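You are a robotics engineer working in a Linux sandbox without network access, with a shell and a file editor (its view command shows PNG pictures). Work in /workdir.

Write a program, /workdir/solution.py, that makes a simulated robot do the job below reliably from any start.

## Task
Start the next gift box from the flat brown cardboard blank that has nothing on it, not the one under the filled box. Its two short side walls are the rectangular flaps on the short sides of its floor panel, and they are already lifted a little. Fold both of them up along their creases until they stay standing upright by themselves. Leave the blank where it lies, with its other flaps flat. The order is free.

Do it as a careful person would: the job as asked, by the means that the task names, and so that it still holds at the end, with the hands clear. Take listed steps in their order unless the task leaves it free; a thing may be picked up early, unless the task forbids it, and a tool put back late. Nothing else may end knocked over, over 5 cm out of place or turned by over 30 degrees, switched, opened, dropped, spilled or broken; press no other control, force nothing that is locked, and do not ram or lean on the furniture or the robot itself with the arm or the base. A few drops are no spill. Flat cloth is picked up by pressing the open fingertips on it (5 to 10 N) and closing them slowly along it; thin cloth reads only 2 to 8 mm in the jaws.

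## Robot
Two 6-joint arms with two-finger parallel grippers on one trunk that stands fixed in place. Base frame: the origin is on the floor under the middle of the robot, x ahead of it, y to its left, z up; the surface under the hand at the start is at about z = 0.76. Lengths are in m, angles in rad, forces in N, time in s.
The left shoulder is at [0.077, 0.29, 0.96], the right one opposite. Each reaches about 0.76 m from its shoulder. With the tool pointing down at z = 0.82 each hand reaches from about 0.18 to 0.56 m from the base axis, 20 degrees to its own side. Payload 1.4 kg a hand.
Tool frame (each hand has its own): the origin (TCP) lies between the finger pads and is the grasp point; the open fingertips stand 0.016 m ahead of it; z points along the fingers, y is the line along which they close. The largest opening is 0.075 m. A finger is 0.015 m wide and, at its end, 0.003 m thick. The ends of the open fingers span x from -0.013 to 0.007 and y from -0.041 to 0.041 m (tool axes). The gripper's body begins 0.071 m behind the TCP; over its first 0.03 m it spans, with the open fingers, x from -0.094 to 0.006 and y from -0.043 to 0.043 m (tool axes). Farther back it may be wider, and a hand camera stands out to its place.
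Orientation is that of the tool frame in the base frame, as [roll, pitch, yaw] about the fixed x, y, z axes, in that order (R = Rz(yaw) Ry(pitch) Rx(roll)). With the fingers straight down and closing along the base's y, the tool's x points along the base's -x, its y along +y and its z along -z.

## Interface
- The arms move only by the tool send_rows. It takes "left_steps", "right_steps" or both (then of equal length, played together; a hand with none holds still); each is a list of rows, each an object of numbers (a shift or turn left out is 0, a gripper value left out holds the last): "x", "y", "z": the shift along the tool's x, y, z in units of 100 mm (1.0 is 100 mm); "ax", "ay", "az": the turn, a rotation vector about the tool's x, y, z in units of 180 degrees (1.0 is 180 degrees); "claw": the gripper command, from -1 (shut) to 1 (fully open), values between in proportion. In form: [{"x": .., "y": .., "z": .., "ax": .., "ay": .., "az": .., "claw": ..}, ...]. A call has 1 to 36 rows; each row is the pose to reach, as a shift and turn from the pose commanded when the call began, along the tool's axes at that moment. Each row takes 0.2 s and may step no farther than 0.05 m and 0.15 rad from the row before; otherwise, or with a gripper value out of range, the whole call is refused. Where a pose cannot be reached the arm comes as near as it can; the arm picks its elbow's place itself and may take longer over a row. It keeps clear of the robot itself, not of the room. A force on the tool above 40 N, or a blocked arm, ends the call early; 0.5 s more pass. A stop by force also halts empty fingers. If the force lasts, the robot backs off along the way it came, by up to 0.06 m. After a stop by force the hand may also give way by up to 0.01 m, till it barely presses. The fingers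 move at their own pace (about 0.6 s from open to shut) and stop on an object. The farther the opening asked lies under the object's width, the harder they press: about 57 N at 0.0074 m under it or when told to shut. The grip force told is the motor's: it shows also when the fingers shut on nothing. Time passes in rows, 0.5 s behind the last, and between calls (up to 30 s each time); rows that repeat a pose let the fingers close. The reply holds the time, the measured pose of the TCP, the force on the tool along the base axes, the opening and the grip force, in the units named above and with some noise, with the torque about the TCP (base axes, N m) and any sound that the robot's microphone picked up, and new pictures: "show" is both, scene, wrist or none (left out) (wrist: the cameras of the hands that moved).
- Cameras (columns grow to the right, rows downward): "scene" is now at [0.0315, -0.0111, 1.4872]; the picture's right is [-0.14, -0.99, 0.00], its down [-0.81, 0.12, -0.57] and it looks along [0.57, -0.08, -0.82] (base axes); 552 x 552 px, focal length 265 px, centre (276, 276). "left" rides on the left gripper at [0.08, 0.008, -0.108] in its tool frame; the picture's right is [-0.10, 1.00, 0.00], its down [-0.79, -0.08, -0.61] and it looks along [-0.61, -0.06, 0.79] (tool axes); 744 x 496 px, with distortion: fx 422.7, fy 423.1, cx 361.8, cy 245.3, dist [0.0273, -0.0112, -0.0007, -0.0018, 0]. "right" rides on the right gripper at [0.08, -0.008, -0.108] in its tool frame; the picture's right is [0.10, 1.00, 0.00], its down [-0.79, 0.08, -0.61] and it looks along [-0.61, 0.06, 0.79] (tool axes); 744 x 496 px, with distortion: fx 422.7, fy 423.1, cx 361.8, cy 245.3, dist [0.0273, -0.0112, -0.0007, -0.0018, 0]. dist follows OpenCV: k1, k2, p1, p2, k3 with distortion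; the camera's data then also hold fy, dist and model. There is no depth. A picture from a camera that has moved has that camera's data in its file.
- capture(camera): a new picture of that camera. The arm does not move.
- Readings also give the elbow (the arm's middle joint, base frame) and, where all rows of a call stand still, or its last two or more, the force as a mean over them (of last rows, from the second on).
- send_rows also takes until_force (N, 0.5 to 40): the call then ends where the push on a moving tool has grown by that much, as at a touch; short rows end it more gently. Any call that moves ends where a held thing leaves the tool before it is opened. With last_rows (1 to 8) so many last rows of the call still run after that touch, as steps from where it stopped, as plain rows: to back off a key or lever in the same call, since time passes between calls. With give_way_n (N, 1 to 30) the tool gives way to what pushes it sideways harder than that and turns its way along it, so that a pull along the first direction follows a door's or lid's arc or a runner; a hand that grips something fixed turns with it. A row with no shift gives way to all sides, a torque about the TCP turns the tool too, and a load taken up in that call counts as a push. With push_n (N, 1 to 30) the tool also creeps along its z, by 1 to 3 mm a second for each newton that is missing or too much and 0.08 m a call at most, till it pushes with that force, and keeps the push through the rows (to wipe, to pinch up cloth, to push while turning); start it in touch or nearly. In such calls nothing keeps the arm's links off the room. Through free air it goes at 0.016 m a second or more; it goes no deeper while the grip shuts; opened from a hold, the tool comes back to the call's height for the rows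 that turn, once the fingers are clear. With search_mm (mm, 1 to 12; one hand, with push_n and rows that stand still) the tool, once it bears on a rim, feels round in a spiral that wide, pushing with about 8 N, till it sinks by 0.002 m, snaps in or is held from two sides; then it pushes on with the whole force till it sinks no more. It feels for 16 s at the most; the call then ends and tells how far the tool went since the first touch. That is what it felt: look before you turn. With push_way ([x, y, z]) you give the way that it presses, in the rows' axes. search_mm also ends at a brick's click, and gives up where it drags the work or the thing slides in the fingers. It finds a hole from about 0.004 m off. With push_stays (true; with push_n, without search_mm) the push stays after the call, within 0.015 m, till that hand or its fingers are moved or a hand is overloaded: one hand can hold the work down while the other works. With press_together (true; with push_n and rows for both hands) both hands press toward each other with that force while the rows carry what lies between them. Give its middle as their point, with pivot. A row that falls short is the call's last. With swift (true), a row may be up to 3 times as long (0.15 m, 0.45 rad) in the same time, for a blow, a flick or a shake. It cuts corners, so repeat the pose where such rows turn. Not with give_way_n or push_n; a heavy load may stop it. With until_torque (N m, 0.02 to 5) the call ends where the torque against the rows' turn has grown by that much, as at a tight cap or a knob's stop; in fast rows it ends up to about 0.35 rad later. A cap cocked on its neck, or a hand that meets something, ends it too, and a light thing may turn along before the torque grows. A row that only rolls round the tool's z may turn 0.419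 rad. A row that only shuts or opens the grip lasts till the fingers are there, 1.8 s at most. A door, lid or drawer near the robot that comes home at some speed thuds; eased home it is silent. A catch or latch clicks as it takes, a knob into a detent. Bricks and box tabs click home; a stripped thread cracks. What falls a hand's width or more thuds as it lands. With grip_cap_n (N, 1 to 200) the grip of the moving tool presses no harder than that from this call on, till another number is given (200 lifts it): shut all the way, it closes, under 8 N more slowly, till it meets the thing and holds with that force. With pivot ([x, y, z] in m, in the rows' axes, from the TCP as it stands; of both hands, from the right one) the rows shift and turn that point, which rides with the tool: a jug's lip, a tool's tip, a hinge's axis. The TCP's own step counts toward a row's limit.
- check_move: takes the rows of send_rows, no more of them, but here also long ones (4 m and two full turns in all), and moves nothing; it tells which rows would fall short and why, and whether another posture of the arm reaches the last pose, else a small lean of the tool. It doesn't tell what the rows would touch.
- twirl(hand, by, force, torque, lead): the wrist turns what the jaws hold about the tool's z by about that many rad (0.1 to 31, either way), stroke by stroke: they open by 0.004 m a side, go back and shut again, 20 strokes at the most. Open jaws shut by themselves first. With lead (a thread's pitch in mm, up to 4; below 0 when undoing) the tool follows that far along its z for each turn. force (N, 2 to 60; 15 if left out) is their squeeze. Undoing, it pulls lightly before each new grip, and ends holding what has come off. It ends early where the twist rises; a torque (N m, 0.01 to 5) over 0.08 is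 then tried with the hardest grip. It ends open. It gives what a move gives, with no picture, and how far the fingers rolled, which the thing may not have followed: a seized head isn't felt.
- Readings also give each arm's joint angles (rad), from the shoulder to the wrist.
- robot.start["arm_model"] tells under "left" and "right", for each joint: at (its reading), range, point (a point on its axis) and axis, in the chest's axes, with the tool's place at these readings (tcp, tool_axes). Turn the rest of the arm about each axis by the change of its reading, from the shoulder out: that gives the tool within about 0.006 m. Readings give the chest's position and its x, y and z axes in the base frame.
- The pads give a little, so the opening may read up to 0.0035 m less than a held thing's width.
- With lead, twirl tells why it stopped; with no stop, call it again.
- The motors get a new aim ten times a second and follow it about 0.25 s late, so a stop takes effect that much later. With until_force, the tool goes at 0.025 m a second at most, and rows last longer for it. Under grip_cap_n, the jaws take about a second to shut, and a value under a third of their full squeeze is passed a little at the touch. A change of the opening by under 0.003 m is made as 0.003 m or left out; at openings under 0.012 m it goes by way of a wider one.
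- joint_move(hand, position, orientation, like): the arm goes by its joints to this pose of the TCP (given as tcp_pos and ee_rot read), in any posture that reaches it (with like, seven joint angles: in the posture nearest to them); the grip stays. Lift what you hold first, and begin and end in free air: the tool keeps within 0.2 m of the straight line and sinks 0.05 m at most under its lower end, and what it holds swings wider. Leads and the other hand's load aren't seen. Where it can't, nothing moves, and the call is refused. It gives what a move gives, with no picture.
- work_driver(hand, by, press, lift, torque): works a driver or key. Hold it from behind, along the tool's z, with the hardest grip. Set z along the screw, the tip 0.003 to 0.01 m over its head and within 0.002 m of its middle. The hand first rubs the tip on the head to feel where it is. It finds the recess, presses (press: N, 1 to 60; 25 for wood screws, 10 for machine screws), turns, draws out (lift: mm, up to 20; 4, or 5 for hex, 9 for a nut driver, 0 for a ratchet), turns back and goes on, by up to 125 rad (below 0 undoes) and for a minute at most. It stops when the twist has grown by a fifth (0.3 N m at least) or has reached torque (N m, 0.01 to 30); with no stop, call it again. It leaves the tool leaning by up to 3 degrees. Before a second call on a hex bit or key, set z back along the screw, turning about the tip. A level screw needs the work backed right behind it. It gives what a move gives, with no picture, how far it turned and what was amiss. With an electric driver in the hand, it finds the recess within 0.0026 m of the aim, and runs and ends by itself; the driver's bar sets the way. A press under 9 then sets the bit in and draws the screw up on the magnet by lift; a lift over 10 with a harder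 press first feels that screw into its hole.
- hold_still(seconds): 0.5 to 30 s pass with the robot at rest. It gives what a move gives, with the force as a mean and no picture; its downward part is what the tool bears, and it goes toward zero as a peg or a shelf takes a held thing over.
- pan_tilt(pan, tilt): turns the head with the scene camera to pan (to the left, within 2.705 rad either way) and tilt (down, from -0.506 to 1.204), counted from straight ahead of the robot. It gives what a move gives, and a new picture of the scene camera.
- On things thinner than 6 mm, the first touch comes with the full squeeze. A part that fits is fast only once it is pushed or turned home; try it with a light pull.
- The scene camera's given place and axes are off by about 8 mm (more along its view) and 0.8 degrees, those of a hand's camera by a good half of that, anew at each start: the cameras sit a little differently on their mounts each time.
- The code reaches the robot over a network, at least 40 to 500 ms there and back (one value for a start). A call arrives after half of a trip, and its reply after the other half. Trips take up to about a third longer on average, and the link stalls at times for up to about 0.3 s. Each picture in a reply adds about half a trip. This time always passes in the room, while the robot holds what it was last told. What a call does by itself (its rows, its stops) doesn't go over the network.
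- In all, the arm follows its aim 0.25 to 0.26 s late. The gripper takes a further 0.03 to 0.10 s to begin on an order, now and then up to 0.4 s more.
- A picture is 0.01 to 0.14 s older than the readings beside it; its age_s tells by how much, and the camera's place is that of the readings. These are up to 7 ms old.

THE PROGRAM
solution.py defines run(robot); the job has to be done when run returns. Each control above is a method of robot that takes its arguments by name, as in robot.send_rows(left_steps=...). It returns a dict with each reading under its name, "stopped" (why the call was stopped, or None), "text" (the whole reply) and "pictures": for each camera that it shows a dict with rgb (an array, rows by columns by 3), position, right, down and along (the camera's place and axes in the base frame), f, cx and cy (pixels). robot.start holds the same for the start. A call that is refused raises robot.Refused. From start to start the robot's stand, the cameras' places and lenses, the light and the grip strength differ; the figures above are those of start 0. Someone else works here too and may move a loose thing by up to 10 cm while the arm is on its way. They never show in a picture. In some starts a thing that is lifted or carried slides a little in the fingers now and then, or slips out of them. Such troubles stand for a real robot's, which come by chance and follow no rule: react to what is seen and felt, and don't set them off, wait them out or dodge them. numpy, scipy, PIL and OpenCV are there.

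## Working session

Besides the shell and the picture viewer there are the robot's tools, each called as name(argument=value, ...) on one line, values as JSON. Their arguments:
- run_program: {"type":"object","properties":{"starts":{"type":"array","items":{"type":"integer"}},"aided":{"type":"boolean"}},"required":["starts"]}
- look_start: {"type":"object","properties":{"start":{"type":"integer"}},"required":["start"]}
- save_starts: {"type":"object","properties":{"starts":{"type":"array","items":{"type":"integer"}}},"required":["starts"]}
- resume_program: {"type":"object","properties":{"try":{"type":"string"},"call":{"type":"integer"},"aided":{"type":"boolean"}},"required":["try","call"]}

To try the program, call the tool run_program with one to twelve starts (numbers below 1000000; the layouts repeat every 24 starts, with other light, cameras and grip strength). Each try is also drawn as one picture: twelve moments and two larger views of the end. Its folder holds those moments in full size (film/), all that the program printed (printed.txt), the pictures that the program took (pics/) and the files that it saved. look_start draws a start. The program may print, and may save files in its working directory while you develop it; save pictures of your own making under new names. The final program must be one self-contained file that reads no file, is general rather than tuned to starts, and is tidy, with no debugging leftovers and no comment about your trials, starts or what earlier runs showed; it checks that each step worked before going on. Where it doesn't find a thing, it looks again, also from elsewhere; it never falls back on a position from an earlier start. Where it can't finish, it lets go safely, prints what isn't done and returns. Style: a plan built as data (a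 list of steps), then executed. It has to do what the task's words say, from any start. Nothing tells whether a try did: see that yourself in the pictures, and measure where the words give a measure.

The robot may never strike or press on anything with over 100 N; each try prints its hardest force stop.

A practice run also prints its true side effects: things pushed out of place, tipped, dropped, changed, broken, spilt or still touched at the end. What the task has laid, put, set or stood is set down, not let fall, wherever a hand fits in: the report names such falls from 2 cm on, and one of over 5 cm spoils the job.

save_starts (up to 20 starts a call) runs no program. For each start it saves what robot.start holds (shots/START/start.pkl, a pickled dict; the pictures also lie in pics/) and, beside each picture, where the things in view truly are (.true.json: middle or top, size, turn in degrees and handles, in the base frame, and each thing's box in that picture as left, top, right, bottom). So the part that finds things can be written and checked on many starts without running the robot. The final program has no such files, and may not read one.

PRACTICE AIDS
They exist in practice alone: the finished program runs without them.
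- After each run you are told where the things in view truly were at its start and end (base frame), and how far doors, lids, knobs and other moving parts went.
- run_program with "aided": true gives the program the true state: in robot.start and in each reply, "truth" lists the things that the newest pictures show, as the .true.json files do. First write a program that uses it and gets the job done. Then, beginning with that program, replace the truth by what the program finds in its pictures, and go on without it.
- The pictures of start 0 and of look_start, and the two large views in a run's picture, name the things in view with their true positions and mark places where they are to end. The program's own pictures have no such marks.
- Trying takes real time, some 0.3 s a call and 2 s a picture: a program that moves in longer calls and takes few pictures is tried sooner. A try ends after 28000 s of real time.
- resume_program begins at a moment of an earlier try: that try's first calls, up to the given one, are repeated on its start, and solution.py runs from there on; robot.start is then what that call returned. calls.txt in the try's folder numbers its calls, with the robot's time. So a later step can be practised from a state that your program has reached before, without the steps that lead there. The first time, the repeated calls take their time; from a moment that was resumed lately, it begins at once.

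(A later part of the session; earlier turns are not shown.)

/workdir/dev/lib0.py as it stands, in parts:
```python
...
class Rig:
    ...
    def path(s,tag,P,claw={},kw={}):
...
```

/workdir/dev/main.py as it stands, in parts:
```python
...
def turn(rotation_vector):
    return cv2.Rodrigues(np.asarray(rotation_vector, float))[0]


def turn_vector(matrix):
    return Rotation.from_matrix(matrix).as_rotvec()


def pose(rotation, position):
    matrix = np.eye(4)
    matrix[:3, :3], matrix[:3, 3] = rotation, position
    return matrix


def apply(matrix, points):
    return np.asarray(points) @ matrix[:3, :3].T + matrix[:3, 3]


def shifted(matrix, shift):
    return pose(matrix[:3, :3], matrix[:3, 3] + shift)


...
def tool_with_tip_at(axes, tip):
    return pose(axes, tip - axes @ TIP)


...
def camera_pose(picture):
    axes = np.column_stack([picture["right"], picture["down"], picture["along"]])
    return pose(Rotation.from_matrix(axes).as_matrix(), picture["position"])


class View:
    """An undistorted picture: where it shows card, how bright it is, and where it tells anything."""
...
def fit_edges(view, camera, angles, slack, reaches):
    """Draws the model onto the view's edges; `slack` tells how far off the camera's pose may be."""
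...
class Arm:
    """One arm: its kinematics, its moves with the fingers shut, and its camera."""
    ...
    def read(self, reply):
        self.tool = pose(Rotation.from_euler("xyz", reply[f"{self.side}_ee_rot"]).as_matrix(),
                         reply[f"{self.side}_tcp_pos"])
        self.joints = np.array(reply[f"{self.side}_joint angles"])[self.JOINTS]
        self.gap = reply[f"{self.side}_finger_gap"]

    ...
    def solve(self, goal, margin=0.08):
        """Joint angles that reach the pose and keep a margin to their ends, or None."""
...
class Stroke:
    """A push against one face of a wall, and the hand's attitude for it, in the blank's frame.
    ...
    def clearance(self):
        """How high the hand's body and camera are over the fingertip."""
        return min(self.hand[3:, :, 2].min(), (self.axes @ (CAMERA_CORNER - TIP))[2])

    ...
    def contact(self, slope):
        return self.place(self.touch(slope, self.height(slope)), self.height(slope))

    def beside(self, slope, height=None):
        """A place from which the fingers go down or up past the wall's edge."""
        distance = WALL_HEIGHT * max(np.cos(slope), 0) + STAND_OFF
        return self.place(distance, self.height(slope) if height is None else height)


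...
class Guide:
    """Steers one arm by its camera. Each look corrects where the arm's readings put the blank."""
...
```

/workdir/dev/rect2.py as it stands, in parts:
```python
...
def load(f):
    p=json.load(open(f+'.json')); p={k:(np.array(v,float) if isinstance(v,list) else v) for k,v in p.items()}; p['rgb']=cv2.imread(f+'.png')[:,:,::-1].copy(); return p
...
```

```bash
cd /workdir; cat > /tmp/t.py <<'EOF'
import sys, re; sys.path.insert(0,'/workdir/dev')
from show import *
np.set_printoptions(precision=1, suppress=True, linewidth=200)
class R: pass
rng = np.random.default_rng(0)
for run in ['009_start22','009_start1','009_start3','009_start16','009_start2','008_start0']:
    n = int(run.split('start')[1]); R.start = pickle.load(open(f'/workdir/shots/{n}/start.pkl','rb'))
    L = pickle.load(open(f'/workdir/runs/{run}/log.pkl','rb'))
    txt = open(f'/workdir/runs/{run}/printed.txt').read()
    print(run)
    mounts = [np.array(m.split(),float)/1e3 for m in re.findall(r'mount \[([^\]]*)\]', txt)]
    for k,e in enumerate(L):
        if not e['walls']: continue
        m = re.search(rf'#{k} t=.*?\[([\d.]+), ([-\d.]+), ([\d.]+)\] ([-\d.]+)', txt)
        B = M.pose(M.turn(M.UP*np.radians(float(m[4]))), [float(m[i]) for i in (1,2,3)])
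        cam = M.camera_pose(e['pic'])
        side = 'right' if cam[1,3] < 0 else 'left'
        if side == 'left': continue
        c = e['camera']
        if e['share'] < 0.5:
            v = M.View(e['pic']); v.known = e['known'].astype(np.float32)
            ang = {w: np.radians(e['true'][w]) for w in e['true']}
            g = M.pose(M.turn(np.radians([-7,8,-2]))@e['guess'][:3,:3], e['guess'][:3,3]+[-.028,-.02,-.04])
            c = M.fit_edges(v, g, ang, M.Guide.SLACK*3, [50,50,30,20,12,8,4,3]).camera
        a = M.Arm(R, side); a.limits[0,2]=0.0
        a.joints = np.array([0.1,0.6,1.2,1.2,1.5,0])
        Tr = cam@M.inv(a.given_mount); Tt = B@c@M.inv(M.shifted(a.given_mount, mounts[0]))
        q = a.solve(Tr, margin=0); qt = a.solve(Tt, margin=0)
        print(' ', k, np.degrees(q), np.degrees(qt-q) if qt is not None else None, 'tip', (M.apply(Tt,M.TIP)-M.apply(Tr,M.TIP))*1e3, 'rot', np.degrees(M.turn_vector(Tt[:3,:3]@Tr[:3,:3].T)))
EOF
python /tmp/t.py
```

```text
009_start22
  1 [37.7 30.  72.2 67.4 89.6 -0.9] [-1.8  3.3 -4.4  5.4 -0.2 -3.2] tip [  3.2 -15.6  -2.7] rot [-2.8  3.3  1.5]
  2 [ 11.5  66.6  25.7  71.2  55.7 -23.7] [-0.5  7.8 -2.6 10.1 -0.8 -1.9] tip [-45.7 -12.2 -54.1] rot [-2.2 14.1  1.2]
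  4 [37.  32.9 67.7 68.7 89.4 -1.9] [-1.7  3.6 -4.9  5.7 -0.3 -3.2] tip [  3.1 -15.5  -2.4] rot [-2.7  3.4  1.5]
  5 [ 11.3  67.4  24.3  71.   55.5 -24.1] [-0.5  6.8  0.1  8.8 -0.8 -1.9] tip [-47.9 -12.5 -57.6] rot [-2.3 14.5  1.2]
  7 [37.  33.4 67.1 69.1 89.4 -1.9] [-1.7  3.6 -4.9  5.7 -0.3 -3.2] tip [  3.  -15.5  -2.6] rot [-2.7  3.4  1.5]
  8 [ 11.3  69.6  20.4  70.9  55.7 -24.1] [-0.4  3.3  7.3  5.1 -0.8 -1.7] tip [-51.  -12.9 -60. ] rot [-2.3 14.5  1.1]
  10 [36.9 33.8 66.9 69.  89.3 -2.1] [-1.8  3.6 -5.1  5.9 -0.3 -3.2] tip [  3.1 -15.7  -2.1] rot [-2.7  3.4  1.5]
  11 [ 11.6  65.2  32.   64.5  54.  -20.3] [ -0.5   9.9 -11.1  12.9  -0.9  -1.9] tip [-30.5  -9.4 -37.3] rot [-1.6 10.4  1.2]
009_start1
  1 [42.5 27.5 76.2 66.  89.8 -1.1] [-2.7  4.7 -5.1  6.8 -0.7 -0.1] tip [  3.1 -18.6  -7. ] rot [-3.7  5.2 -2.5]
  2 [ 17.6  59.3  41.1  63.3  57.3 -16.5] [ -1.1  10.5 -16.6  14.3  -0.7   1.3] tip [-12.6 -11.3 -15.7] rot [-1.8  8.8 -2. ]
  3 [ 16.5  66.2  38.6  59.6  57.1 -17.9] [ -0.9  11.1 -19.6  15.1  -0.8   1.5] tip [-10.8  -8.5  -9.6] rot [-1.1  7.4 -1.9]
  4 [ 16.1  68.   44.8  53.4  57.  -18.4] [ -0.8  11.  -19.6  15.2  -0.8   1.6] tip [-8.  -6.7 -8.7] rot [-1.1  7.5 -2. ]
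  5 [ 21.6  55.2  62.7  44.4  57.7 -12.3] [ -1.8   8.6 -14.2  12.9  -1.    0.3] tip [  1.1 -12.8  -9.8] rot [-1.7  7.4 -1.7]
  6 [ 22.8  53.6  65.7  42.1  58.1 -10.8] [ -1.9   8.1 -13.   12.4  -1.1   0.2] tip [  1.5 -13.8 -10. ] rot [-1.8  7.4 -1.7]
  7 [24.1 52.3 68.2 40.2 58.6 -9.5] [ -2.    7.6 -12.1  12.   -1.    0.1] tip [  1.8 -14.4 -10.3] rot [-2.   7.4 -1.8]
  8 [24.9 51.5 69.7 39.1 58.9 -8.6] [ -2.1   7.8 -12.5  12.3  -1.2  -0.1] tip [  3.  -14.7 -10.6] rot [-2.1  7.4 -1.6]
  9 [25.2 51.3 70.2 38.6 59.  -8.3] [ -2.1   7.6 -12.1  12.1  -1.2  -0.1] tip [  2.7 -14.9 -10.6] rot [-2.1  7.4 -1.7]
  10 [25.3 51.1 70.5 38.4 59.1 -8.2] [ -2.    7.5 -11.9  11.9  -1.1  -0.1] tip [  2.7 -14.9 -10.5] rot [-2.2  7.3 -1.7]
  11 [43.6 32.7 67.2 70.6 89.6 -1.9] [-2.9  5.1 -5.8  7.2 -0.8 -0.7] tip [  4.5 -20.6  -8.1] rot [-3.8  5.3 -2.1]
009_start3
  1 [32.1 29.8 72.8 67.1 89.6 -1.5] [-0.3  2.7 -3.8  4.4  1.5 -1.9] tip [ 0.7 -9.8 -0.9] rot [-3.3  1.9  1.4]
  2 [  4.3  62.   39.7  59.3  50.4 -24.9] [  0.4   5.8 -10.5   8.2   1.3  -1.2] tip [-4.  -0.6 -8.1] rot [-1.7  2.7  0.9]
  3 [  4.   66.   43.6  51.8  49.8 -25.3] [ 0.6  4.9 -8.7  7.3  1.3 -1. ] tip [-4.3  1.  -8. ] rot [-1.7  2.7  1. ]
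  4 [  3.3  67.7  44.7  49.   49.5 -25.8] [  0.6   5.7 -10.6   8.4   1.3  -1.1] tip [-3.3  1.4 -7.6] rot [-1.7  2.7  1.1]
  5 [  8.2  54.   67.6  37.5  50.7 -20.4] [ 0.1  3.3 -5.3  5.5  1.5 -1. ] tip [-1.  -3.7 -8.3] rot [-2.1  2.5  0.4]
  6 [  9.4  52.3  71.   35.   51.1 -19. ] [ 0.1  2.8 -4.6  5.1  1.6 -1. ] tip [-1.2 -4.4 -8. ] rot [-2.2  2.4  0.2]
  7 [ 10.1  50.8  73.9  33.   51.5 -18. ] [ 0.1  2.7 -4.3  4.9  1.7 -0.9] tip [-1.  -4.6 -8.2] rot [-2.3  2.3  0.2]
  8 [ 10.3  50.8  73.9  32.8  51.5 -17.9] [ 0.1  2.6 -4.2  4.8  1.7 -0.9] tip [-1.3 -4.4 -8.1] rot [-2.3  2.3  0.2]
  9 [ 10.4  50.6  74.3  32.5  51.5 -17.9] [ 0.1  2.6 -4.2  4.8  1.7 -0.9] tip [-1.1 -4.4 -8.1] rot [-2.3  2.3  0.2]
  10 [32.  33.1 67.3 69.8 89.5 -1.7] [-0.1  2.8 -3.8  4.4  1.5 -1.5] tip [-0.3 -8.8 -1.8] rot [-3.2  1.9  1.2]
009_start16
  1 [37.2 31.8 69.5 68.6 89.9 -1.6] [ 0.5 -1.6  0.9  0.5  2.   2.3] tip [-3.8 -3.7  7.3] rot [-1.  -1.2 -2.1]
  2 [ 10.3  67.8  28.7  66.6  53.4 -22.2] [-0.1 -4.2  7.6 -3.4  1.8  1.4] tip [-5.1 -5.9  0.9] rot [-1.5  0.5 -1.7]
  3 [ 10.5  68.   39.1  55.   53.4 -22.2] [-0.1 -3.6  6.6 -3.4  1.8  1.8] tip [-4.8 -6.2  0.2] rot [-1.4  0.4 -2.1]
  4 [ 10.4  68.7  46.3  47.5  53.4 -22.2] [ 0.1 -2.6  4.8 -2.6  1.8  2. ] tip [-4.5 -3.4 -0.2] rot [-1.4  0.5 -2. ]
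  5 [ 15.2  56.4  63.2  41.1  54.2 -16.9] [-0.3 -2.5  4.2 -2.   1.9  1.8] tip [-4.7 -8.4  0.2] rot [-1.4  0.4 -2.4]
  6 [ 16.2  55.2  65.7  39.2  54.5 -15.7] [-0.4 -2.4  3.9 -1.7  1.9  1.8] tip [-4.4 -8.9  0.6] rot [-1.4  0.4 -2.4]
  7 [ 16.9  53.6  68.7  37.3  54.9 -14.9] [-0.3 -2.7  4.4 -2.   2.   1.9] tip [-5.5 -8.6  1. ] rot [-1.5  0.3 -2.4]
  8 [ 17.2  53.5  68.9  37.   55.  -14.5] [-0.2 -2.8  4.5 -2.1  2.1  1.9] tip [-5.7 -8.5  1.2] rot [-1.5  0.2 -2.5]
  9 [36.4 30.7 73.3 66.6 89.3 -2.4] [ 0.7 -1.8  1.2  0.4  2.   2.8] tip [-5.3 -3.1  7.2] rot [-1.  -1.1 -2.4]
009_start2
  1 [37.6 25.6 79.5 65.  89.6 -1.5] [-0.   1.3 -0.  -1.   0.1  1. ] tip [ 2.9  2.7 -8.2] rot [-0.1  0.3 -1.1]
  2 [  8.9  63.6  32.   72.7  55.6 -25.5] [ 0.5  4.8 -8.2  3.5 -0.2  1.3] tip [ 3.8  6.2 -5. ] rot [ 0.3  0.9 -0.6]
  3 [  9.   63.7  45.7  58.5  55.4 -25.4] [ 0.2  2.1 -3.1  1.  -0.1  1.2] tip [ 3.2  3.6 -3.6] rot [ 0.2  0.7 -0.8]
  4 [  9.1  64.6  51.4  51.8  55.4 -25.3] [ 0.1  2.3 -3.7  1.7 -0.   0.9] tip [ 3.8  2.5 -2.9] rot [ 0.   0.7 -0.6]
  5 [ 14.5  54.3  65.7  45.6  56.  -18.9] [ 0.2  1.5 -1.6  0.2  0.1  1.4] tip [ 2.5  3.2 -4.5] rot [-0.1  0.8 -0.9]
  6 [ 15.7  52.6  69.   43.3  56.3 -17.6] [ 0.2  1.4 -1.5  0.1  0.2  1.4] tip [ 2.5  3.  -4.5] rot [-0.1  0.7 -0.9]
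  7 [ 16.3  51.8  70.6  42.   56.6 -16.8] [ 0.2  1.2 -1.2 -0.1  0.3  1.4] tip [ 2.4  2.9 -4.3] rot [-0.1  0.7 -1. ]
  8 [ 16.6  51.5  71.2  41.6  56.6 -16.6] [ 0.2  1.2 -1.1 -0.2  0.2  1.4] tip [ 2.2  2.6 -4.5] rot [-0.1  0.7 -1. ]
  9 [ 16.7  51.3  71.6  41.3  56.7 -16.4] [ 0.2  1.2 -1.1 -0.2  0.2  1.4] tip [ 2.3  3.  -4.3] rot [-0.1  0.7 -1. ]
  10 [35.1 32.  69.8 68.2 89.1 -3.2] [-0.1  1.1  0.3 -1.2 -0.1  1. ] tip [ 2.6  2.5 -9. ] rot [ 0.1  0.3 -1.1]
008_start0
  1 [32.3 26.5 77.7 65.5 89.5 -1.6] [ 0.3 -0.2  0.6 -0.4  2.1  2.8] tip [ 0.4 -2.6 -1.5] rot [-1.3 -0.8 -2.8]
  2 [  3.7  62.8  37.6  61.   49.9 -25.3] [ 0.6  0.7 -0.8  0.5  1.7  3.2] tip [-1.8  2.8 -4.3] rot [-1.   2.3 -2.3]
  3 [  3.5  64.8  45.6  50.7  49.8 -25.5] [ 0.7  0.5 -0.6  0.3  1.7  3.2] tip [-2.2  3.8 -3.9] rot [-1.   2.3 -2.2]
  4 [  3.1  66.8  49.6  45.   49.8 -26.1] [ 0.7  0.3 -0.2  0.1  1.9  3.4] tip [-2.4  3.7 -3.2] rot [-1.1  2.2 -2.4]
  5 [  8.   54.6  67.8  36.7  50.6 -20.2] [ 0.3 -0.2  0.8 -0.6  2.   3.6] tip [-2.4 -0.3 -4.1] rot [-1.2  2.1 -3. ]
  6 [  9.1  52.6  71.4  34.2  51.  -18.9] [ 0.3 -0.3  1.  -0.8  2.1  3.6] tip [-2.6 -0.6 -4.2] rot [-1.2  2.  -3.1]
  7 [  9.7  51.6  73.5  32.7  51.3 -18.2] [ 0.3 -0.2  1.1 -0.9  2.1  3.7] tip [-2.4 -0.5 -4.4] rot [-1.2  2.  -3.1]
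  8 [  9.9  51.5  73.9  32.3  51.4 -17.9] [ 0.3 -0.4  1.2 -1.   2.1  3.7] tip [-2.7 -0.8 -4. ] rot [-1.2  1.9 -3.1]
  9 [ 10.   51.2  74.3  32.1  51.5 -17.7] [ 0.3 -0.2  1.  -0.8  2.1  3.5] tip [-2.3 -1.  -4.2] rot [-1.2  2.  -3.1]
  10 [30.9 31.3 70.8 68.  89.2 -2.5] [ 0.4 -0.4  1.  -0.6  2.   3.1] tip [-0.8 -1.9 -2. ] rot [-1.3 -0.7 -3. ]
```

```bash
cd /workdir; python dev/show.py /tmp/a.png 009_start9:11 009_start1:12 009_start1:16 009_start1:16c 009_start1:17 009_start9:12
```

```text
(no output)
```

View /tmp/a.png

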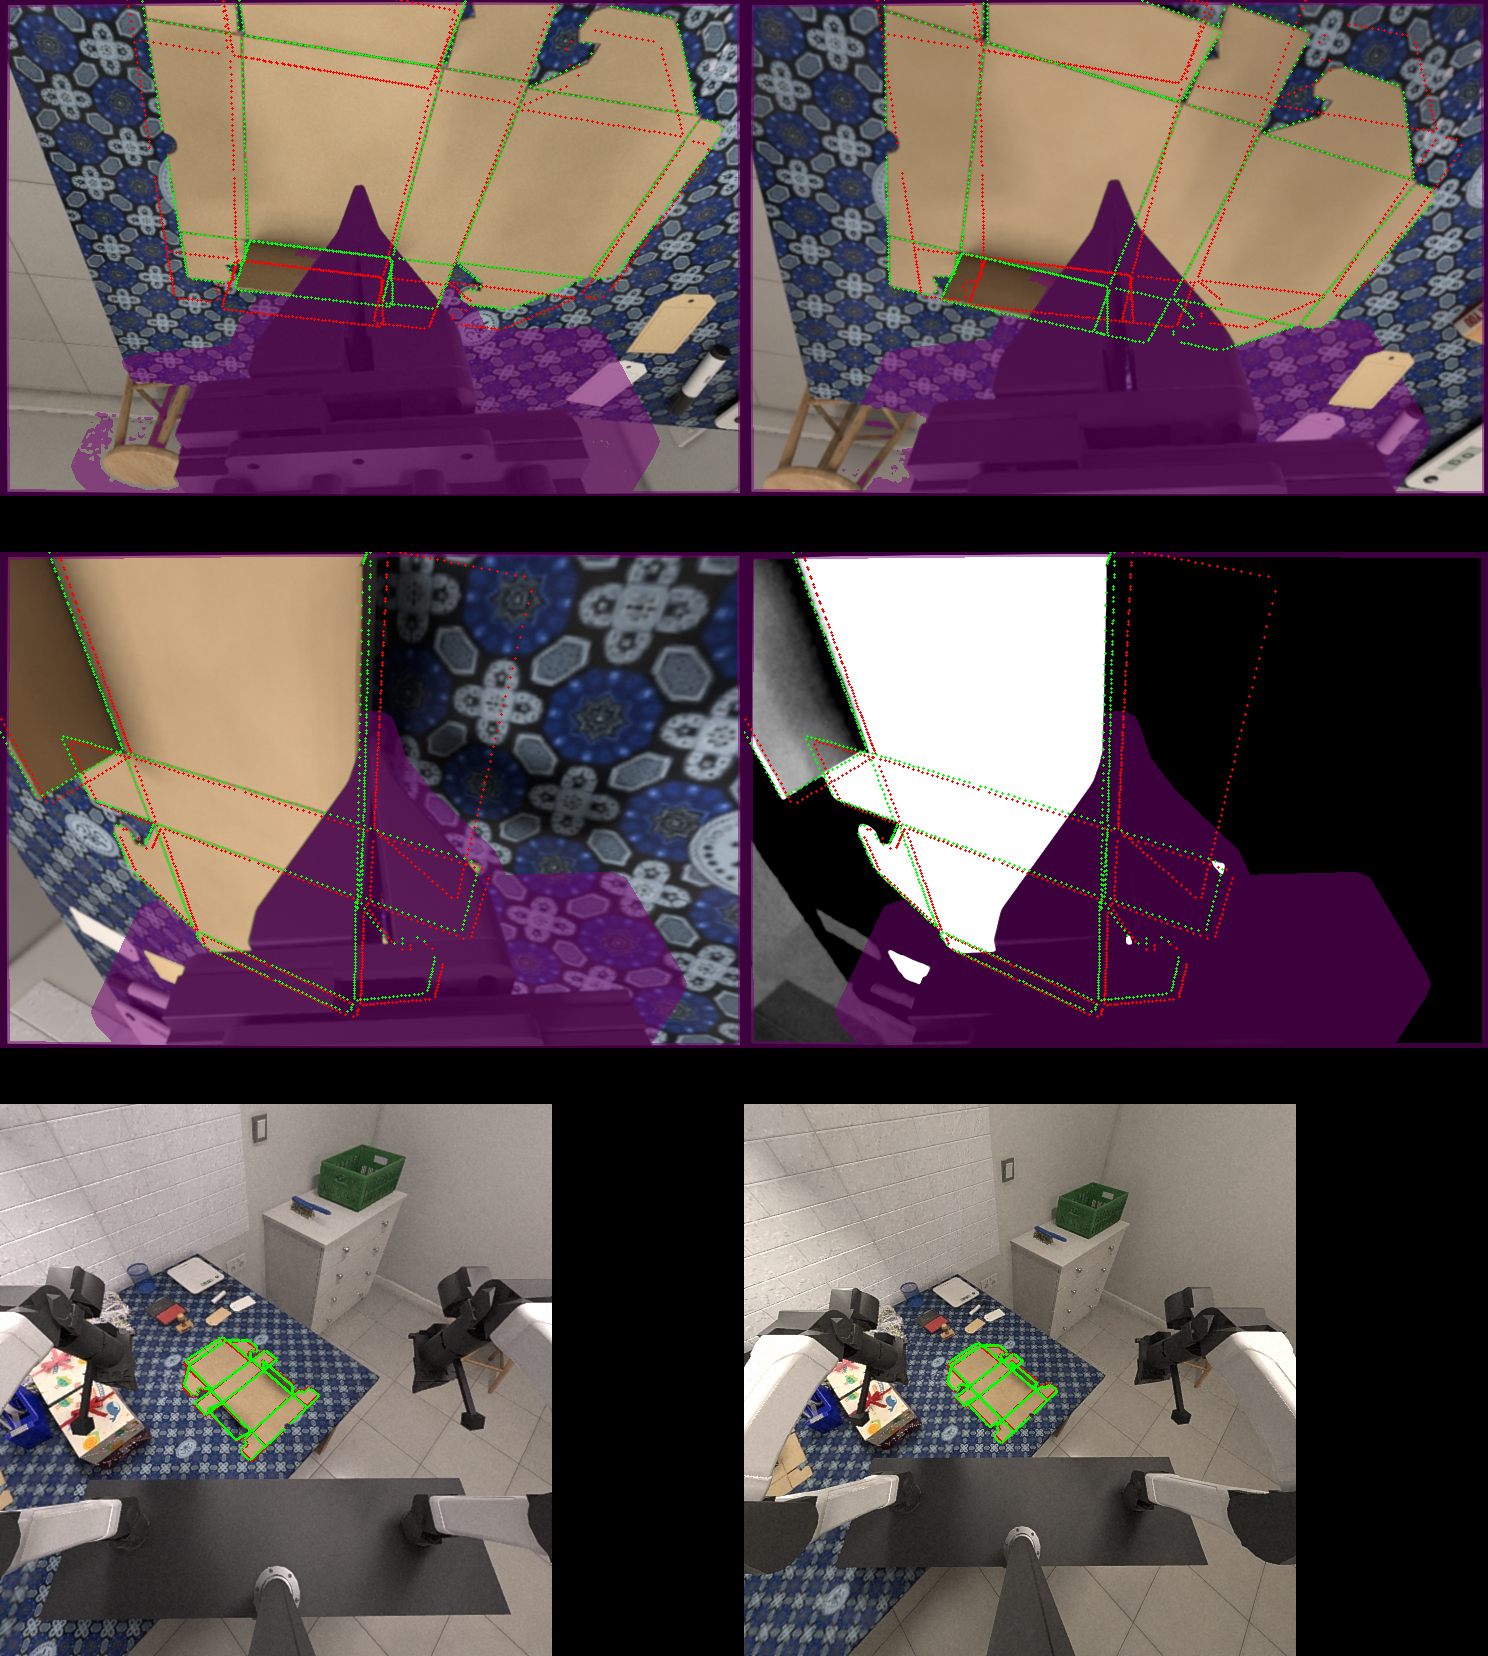

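```bash
cd /workdir; cat > /tmp/t.py <<'EOF'
import sys, re; sys.path.insert(0,'/workdir/dev')
from show import *
from itertools import product
np.set_printoptions(precision=1, suppress=True, linewidth=200)
class R: pass
for n,c in ((0,(0.502,-0.021)),(3,(0.502,-0.021)),(22,(0.467,0.014)),(1,(0.431,0.05))):
    R.start = pickle.load(open(f'/workdir/shots/{n}/start.pkl','rb'))
    a = M.Arm(R,'right'); a.joints = np.array([0.1,0.6,1.2,1.2,1.5,0])
    B = M.pose(M.turn(M.UP*np.radians(-45)), [*c,0.761])
    res=[]
    for lean,tilt,along,roll in product((25,20,15),(20,30,35,40,45,50,55),(0.02,0.04),(0,20,45)):
        s = M.Stroke('right',True,-along,*np.radians([lean,tilt,roll]))
        sl = np.radians(30)
        qs=[a.solve(B@M.tool_with_tip_at(s.axes,p)) for p in (s.beside(sl), s.contact(M.UPRIGHT))]
        if any(q is None for q in qs) or s.clearance()<0.02: continue
        res.append((np.degrees(qs[0][2]),lean,tilt,along,roll,s.clearance()*1e3,np.degrees(qs[0]),np.degrees(qs[1])))
    print(n)
    for r in sorted(res,key=lambda r:-r[0]):
        if r[1]==25 and r[0]>45 and (n!=3): print('  %.0f lean %d tilt %d along %.2f roll %d clear %.0f'%r[:6], r[6], r[7])
EOF
python /tmp/t.py; cat runs/009_start3/calls.txt | head -24
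```

```text
0
  49 lean 25 tilt 40 along 0.04 roll 0 clear 29 [  3.5  67.7  48.9  45.6  49.2 -26.3] [  9.8  51.2  74.4  31.8  51.4 -18.6]
3
22
  69 lean 25 tilt 40 along 0.04 roll 0 clear 29 [  7.8  57.6  69.3  31.9  50.7 -21.1] [ 14.9  44.8  86.8  22.3  53.5 -12.8]
  65 lean 25 tilt 40 along 0.04 roll 20 clear 25 [ 6.3 60.7 65.4 34.  50.1 -2.5] [13.1 47.  84.7 23.2 52.8  5.6]
  64 lean 25 tilt 40 along 0.04 roll 45 clear 21 [ 4.7 62.7 64.1 34.5 49.6 16. ] [11.5 48.5 84.8 22.8 52.1 24.1]
  62 lean 25 tilt 40 along 0.02 roll 0 clear 29 [  9.1  61.5  61.8  34.6  51.1 -19.5] [ 16.1  48.2  80.5  24.3  54.  -11.5]
  59 lean 25 tilt 35 along 0.04 roll 0 clear 35 [  8.6  62.1  58.7  43.1  52.8 -23.6] [ 15.5  48.3  78.3  32.5  55.  -15.4]
  58 lean 25 tilt 40 along 0.02 roll 20 clear 25 [ 7.6 64.7 57.5 36.8 50.6 -0.9] [14.4 50.5 78.4 25.3 53.3  7. ]
  56 lean 25 tilt 40 along 0.02 roll 45 clear 21 [ 6.2 66.6 56.2 37.3 50.1 17.7] [12.8 51.8 78.6 24.8 52.6 25.6]
  54 lean 25 tilt 35 along 0.04 roll 20 clear 29 [ 7.1 65.4 54.3 45.4 52.4 -5.8] [13.9 50.5 76.2 33.5 54.4  2.3]
  53 lean 25 tilt 35 along 0.04 roll 45 clear 26 [ 5.6 67.4 52.8 46.1 52.  13. ] [12.3 51.8 76.4 33.2 53.8 21. ]
  49 lean 25 tilt 35 along 0.02 roll 0 clear 35 [  9.9  67.1  49.1  46.9  53.1 -22.1] [ 16.7  52.2  71.2  35.   55.4 -14.1]
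  45 lean 25 tilt 30 along 0.04 roll 0 clear 38 [  9.4  68.3  45.4  55.1  55.  -25.8] [ 16.3  52.6  69.   42.7  56.5 -17.7]
1
  84 lean 25 tilt 40 along 0.04 roll 0 clear 29 [ 12.7  50.5  83.7  21.2  52.6 -15.3] [20.6 39.7 96.5 14.  56.2 -6.6]
  81 lean 25 tilt 40 along 0.04 roll 20 clear 25 [11.  53.  81.  22.5 51.9  3.2] [18.7 41.6 95.2 14.5 55.3 11.8]
  80 lean 25 tilt 40 along 0.04 roll 45 clear 21 [ 9.4 54.7 80.4 22.6 51.3 21.6] [17.  42.9 95.8 13.7 54.5 30.4]
  77 lean 25 tilt 40 along 0.02 roll 0 clear 29 [ 13.9  53.8  77.2  23.4  53.1 -13.8] [21.7 43.  90.5 16.1 56.7 -5.5]
  75 lean 25 tilt 35 along 0.04 roll 0 clear 35 [ 13.4  53.9  75.   31.6  54.2 -17.9] [21.2 42.8 88.8 24.1 57.1 -9.2]
  74 lean 25 tilt 40 along 0.02 roll 20 clear 25 [12.3 56.3 74.5 24.8 52.4  4.7] [19.8 44.9 89.2 16.5 55.8 13. ]
  74 lean 25 tilt 40 along 0.02 roll 45 clear 21 [10.7 58.  74.  24.7 51.8 23.2] [18.2 46.1 89.9 15.6 55.  31.6]
  72 lean 25 tilt 35 along 0.04 roll 20 clear 29 [11.8 56.4 72.3 33.  53.7 -0.2] [19.4 44.6 87.5 24.6 56.4  8.5]
  72 lean 25 tilt 35 along 0.04 roll 45 clear 26 [10.2 57.9 71.8 33.1 53.2 18.5] [17.6 45.7 88.2 23.9 55.7 27.2]
  68 lean 25 tilt 35 along 0.02 roll 0 clear 35 [ 14.6  57.8  67.6  34.4  54.6 -16.5] [22.1 46.4 82.2 26.4 57.5 -8.1]
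  65 lean 25 tilt 30 along 0.04 roll 0 clear 38 [ 14.2  58.2  65.4  42.   56.  -20.2] [ 21.7  46.5  80.5  33.9  58.2 -11.5]
  65 lean 25 tilt 35 along 0.02 roll 20 clear 29 [13.  60.3 64.7 35.9 54.1  1.3] [20.4 48.2 80.9 27.  56.8  9.6]
  64 lean 25 tilt 35 along 0.02 roll 45 clear 26 [11.4 61.7 64.3 35.8 53.6 20.1] [18.7 49.1 81.8 26.1 56.1 28.5]
  62 lean 25 tilt 30 along 0.04 roll 20 clear 33 [12.6 60.7 62.3 43.6 55.6 -2.9] [20.  48.2 79.2 34.5 57.6  5.6]
  62 lean 25 tilt 30 along 0.04 roll 45 clear 30 [10.9 62.1 61.9 43.6 55.3 16. ] [18.3 49.1 80.  33.8 57.1 24.5]
  56 lean 25 tilt 30 along 0.02 roll 0 clear 38 [ 15.3  62.9  56.3  45.7  56.3 -18.8] [ 22.7  50.5  73.1  36.7  58.5 -10.5]
  53 lean 25 tilt 30 along 0.02 roll 20 clear 33 [13.8 65.6 52.8 47.4 55.9 -1.6] [21.  52.3 71.7 37.3 58.   6.7]
  53 lean 25 tilt 30 along 0.02 roll 45 clear 30 [12.2 66.8 52.7 47.4 55.5 17.5] [19.3 53.  72.8 36.5 57.4 25.7]
1 2.4 s send_rows
2 5.7 s send_rows
3 8.7 s send_rows
4 9.9 s pan_tilt
5 14.1 s send_rows
6 14.2 s capture
7 17.9 s send_rows
8 18.0 s capture
9 20.2 s send_rows
10 20.3 s capture
11 23.1 s send_rows
12 24.6 s send_rows
13 26.4 s send_rows
14 26.5 s capture
15 30.2 s send_rows
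16 32.8 s send_rows
17 35.2 s send_rows
18 35.3 s capture
19 38.1 s send_rows
20 38.2 s capture
21 40.6 s send_rows
22 40.7 s capture
23 42.3 s send_rows
24 42.4 s capture
```

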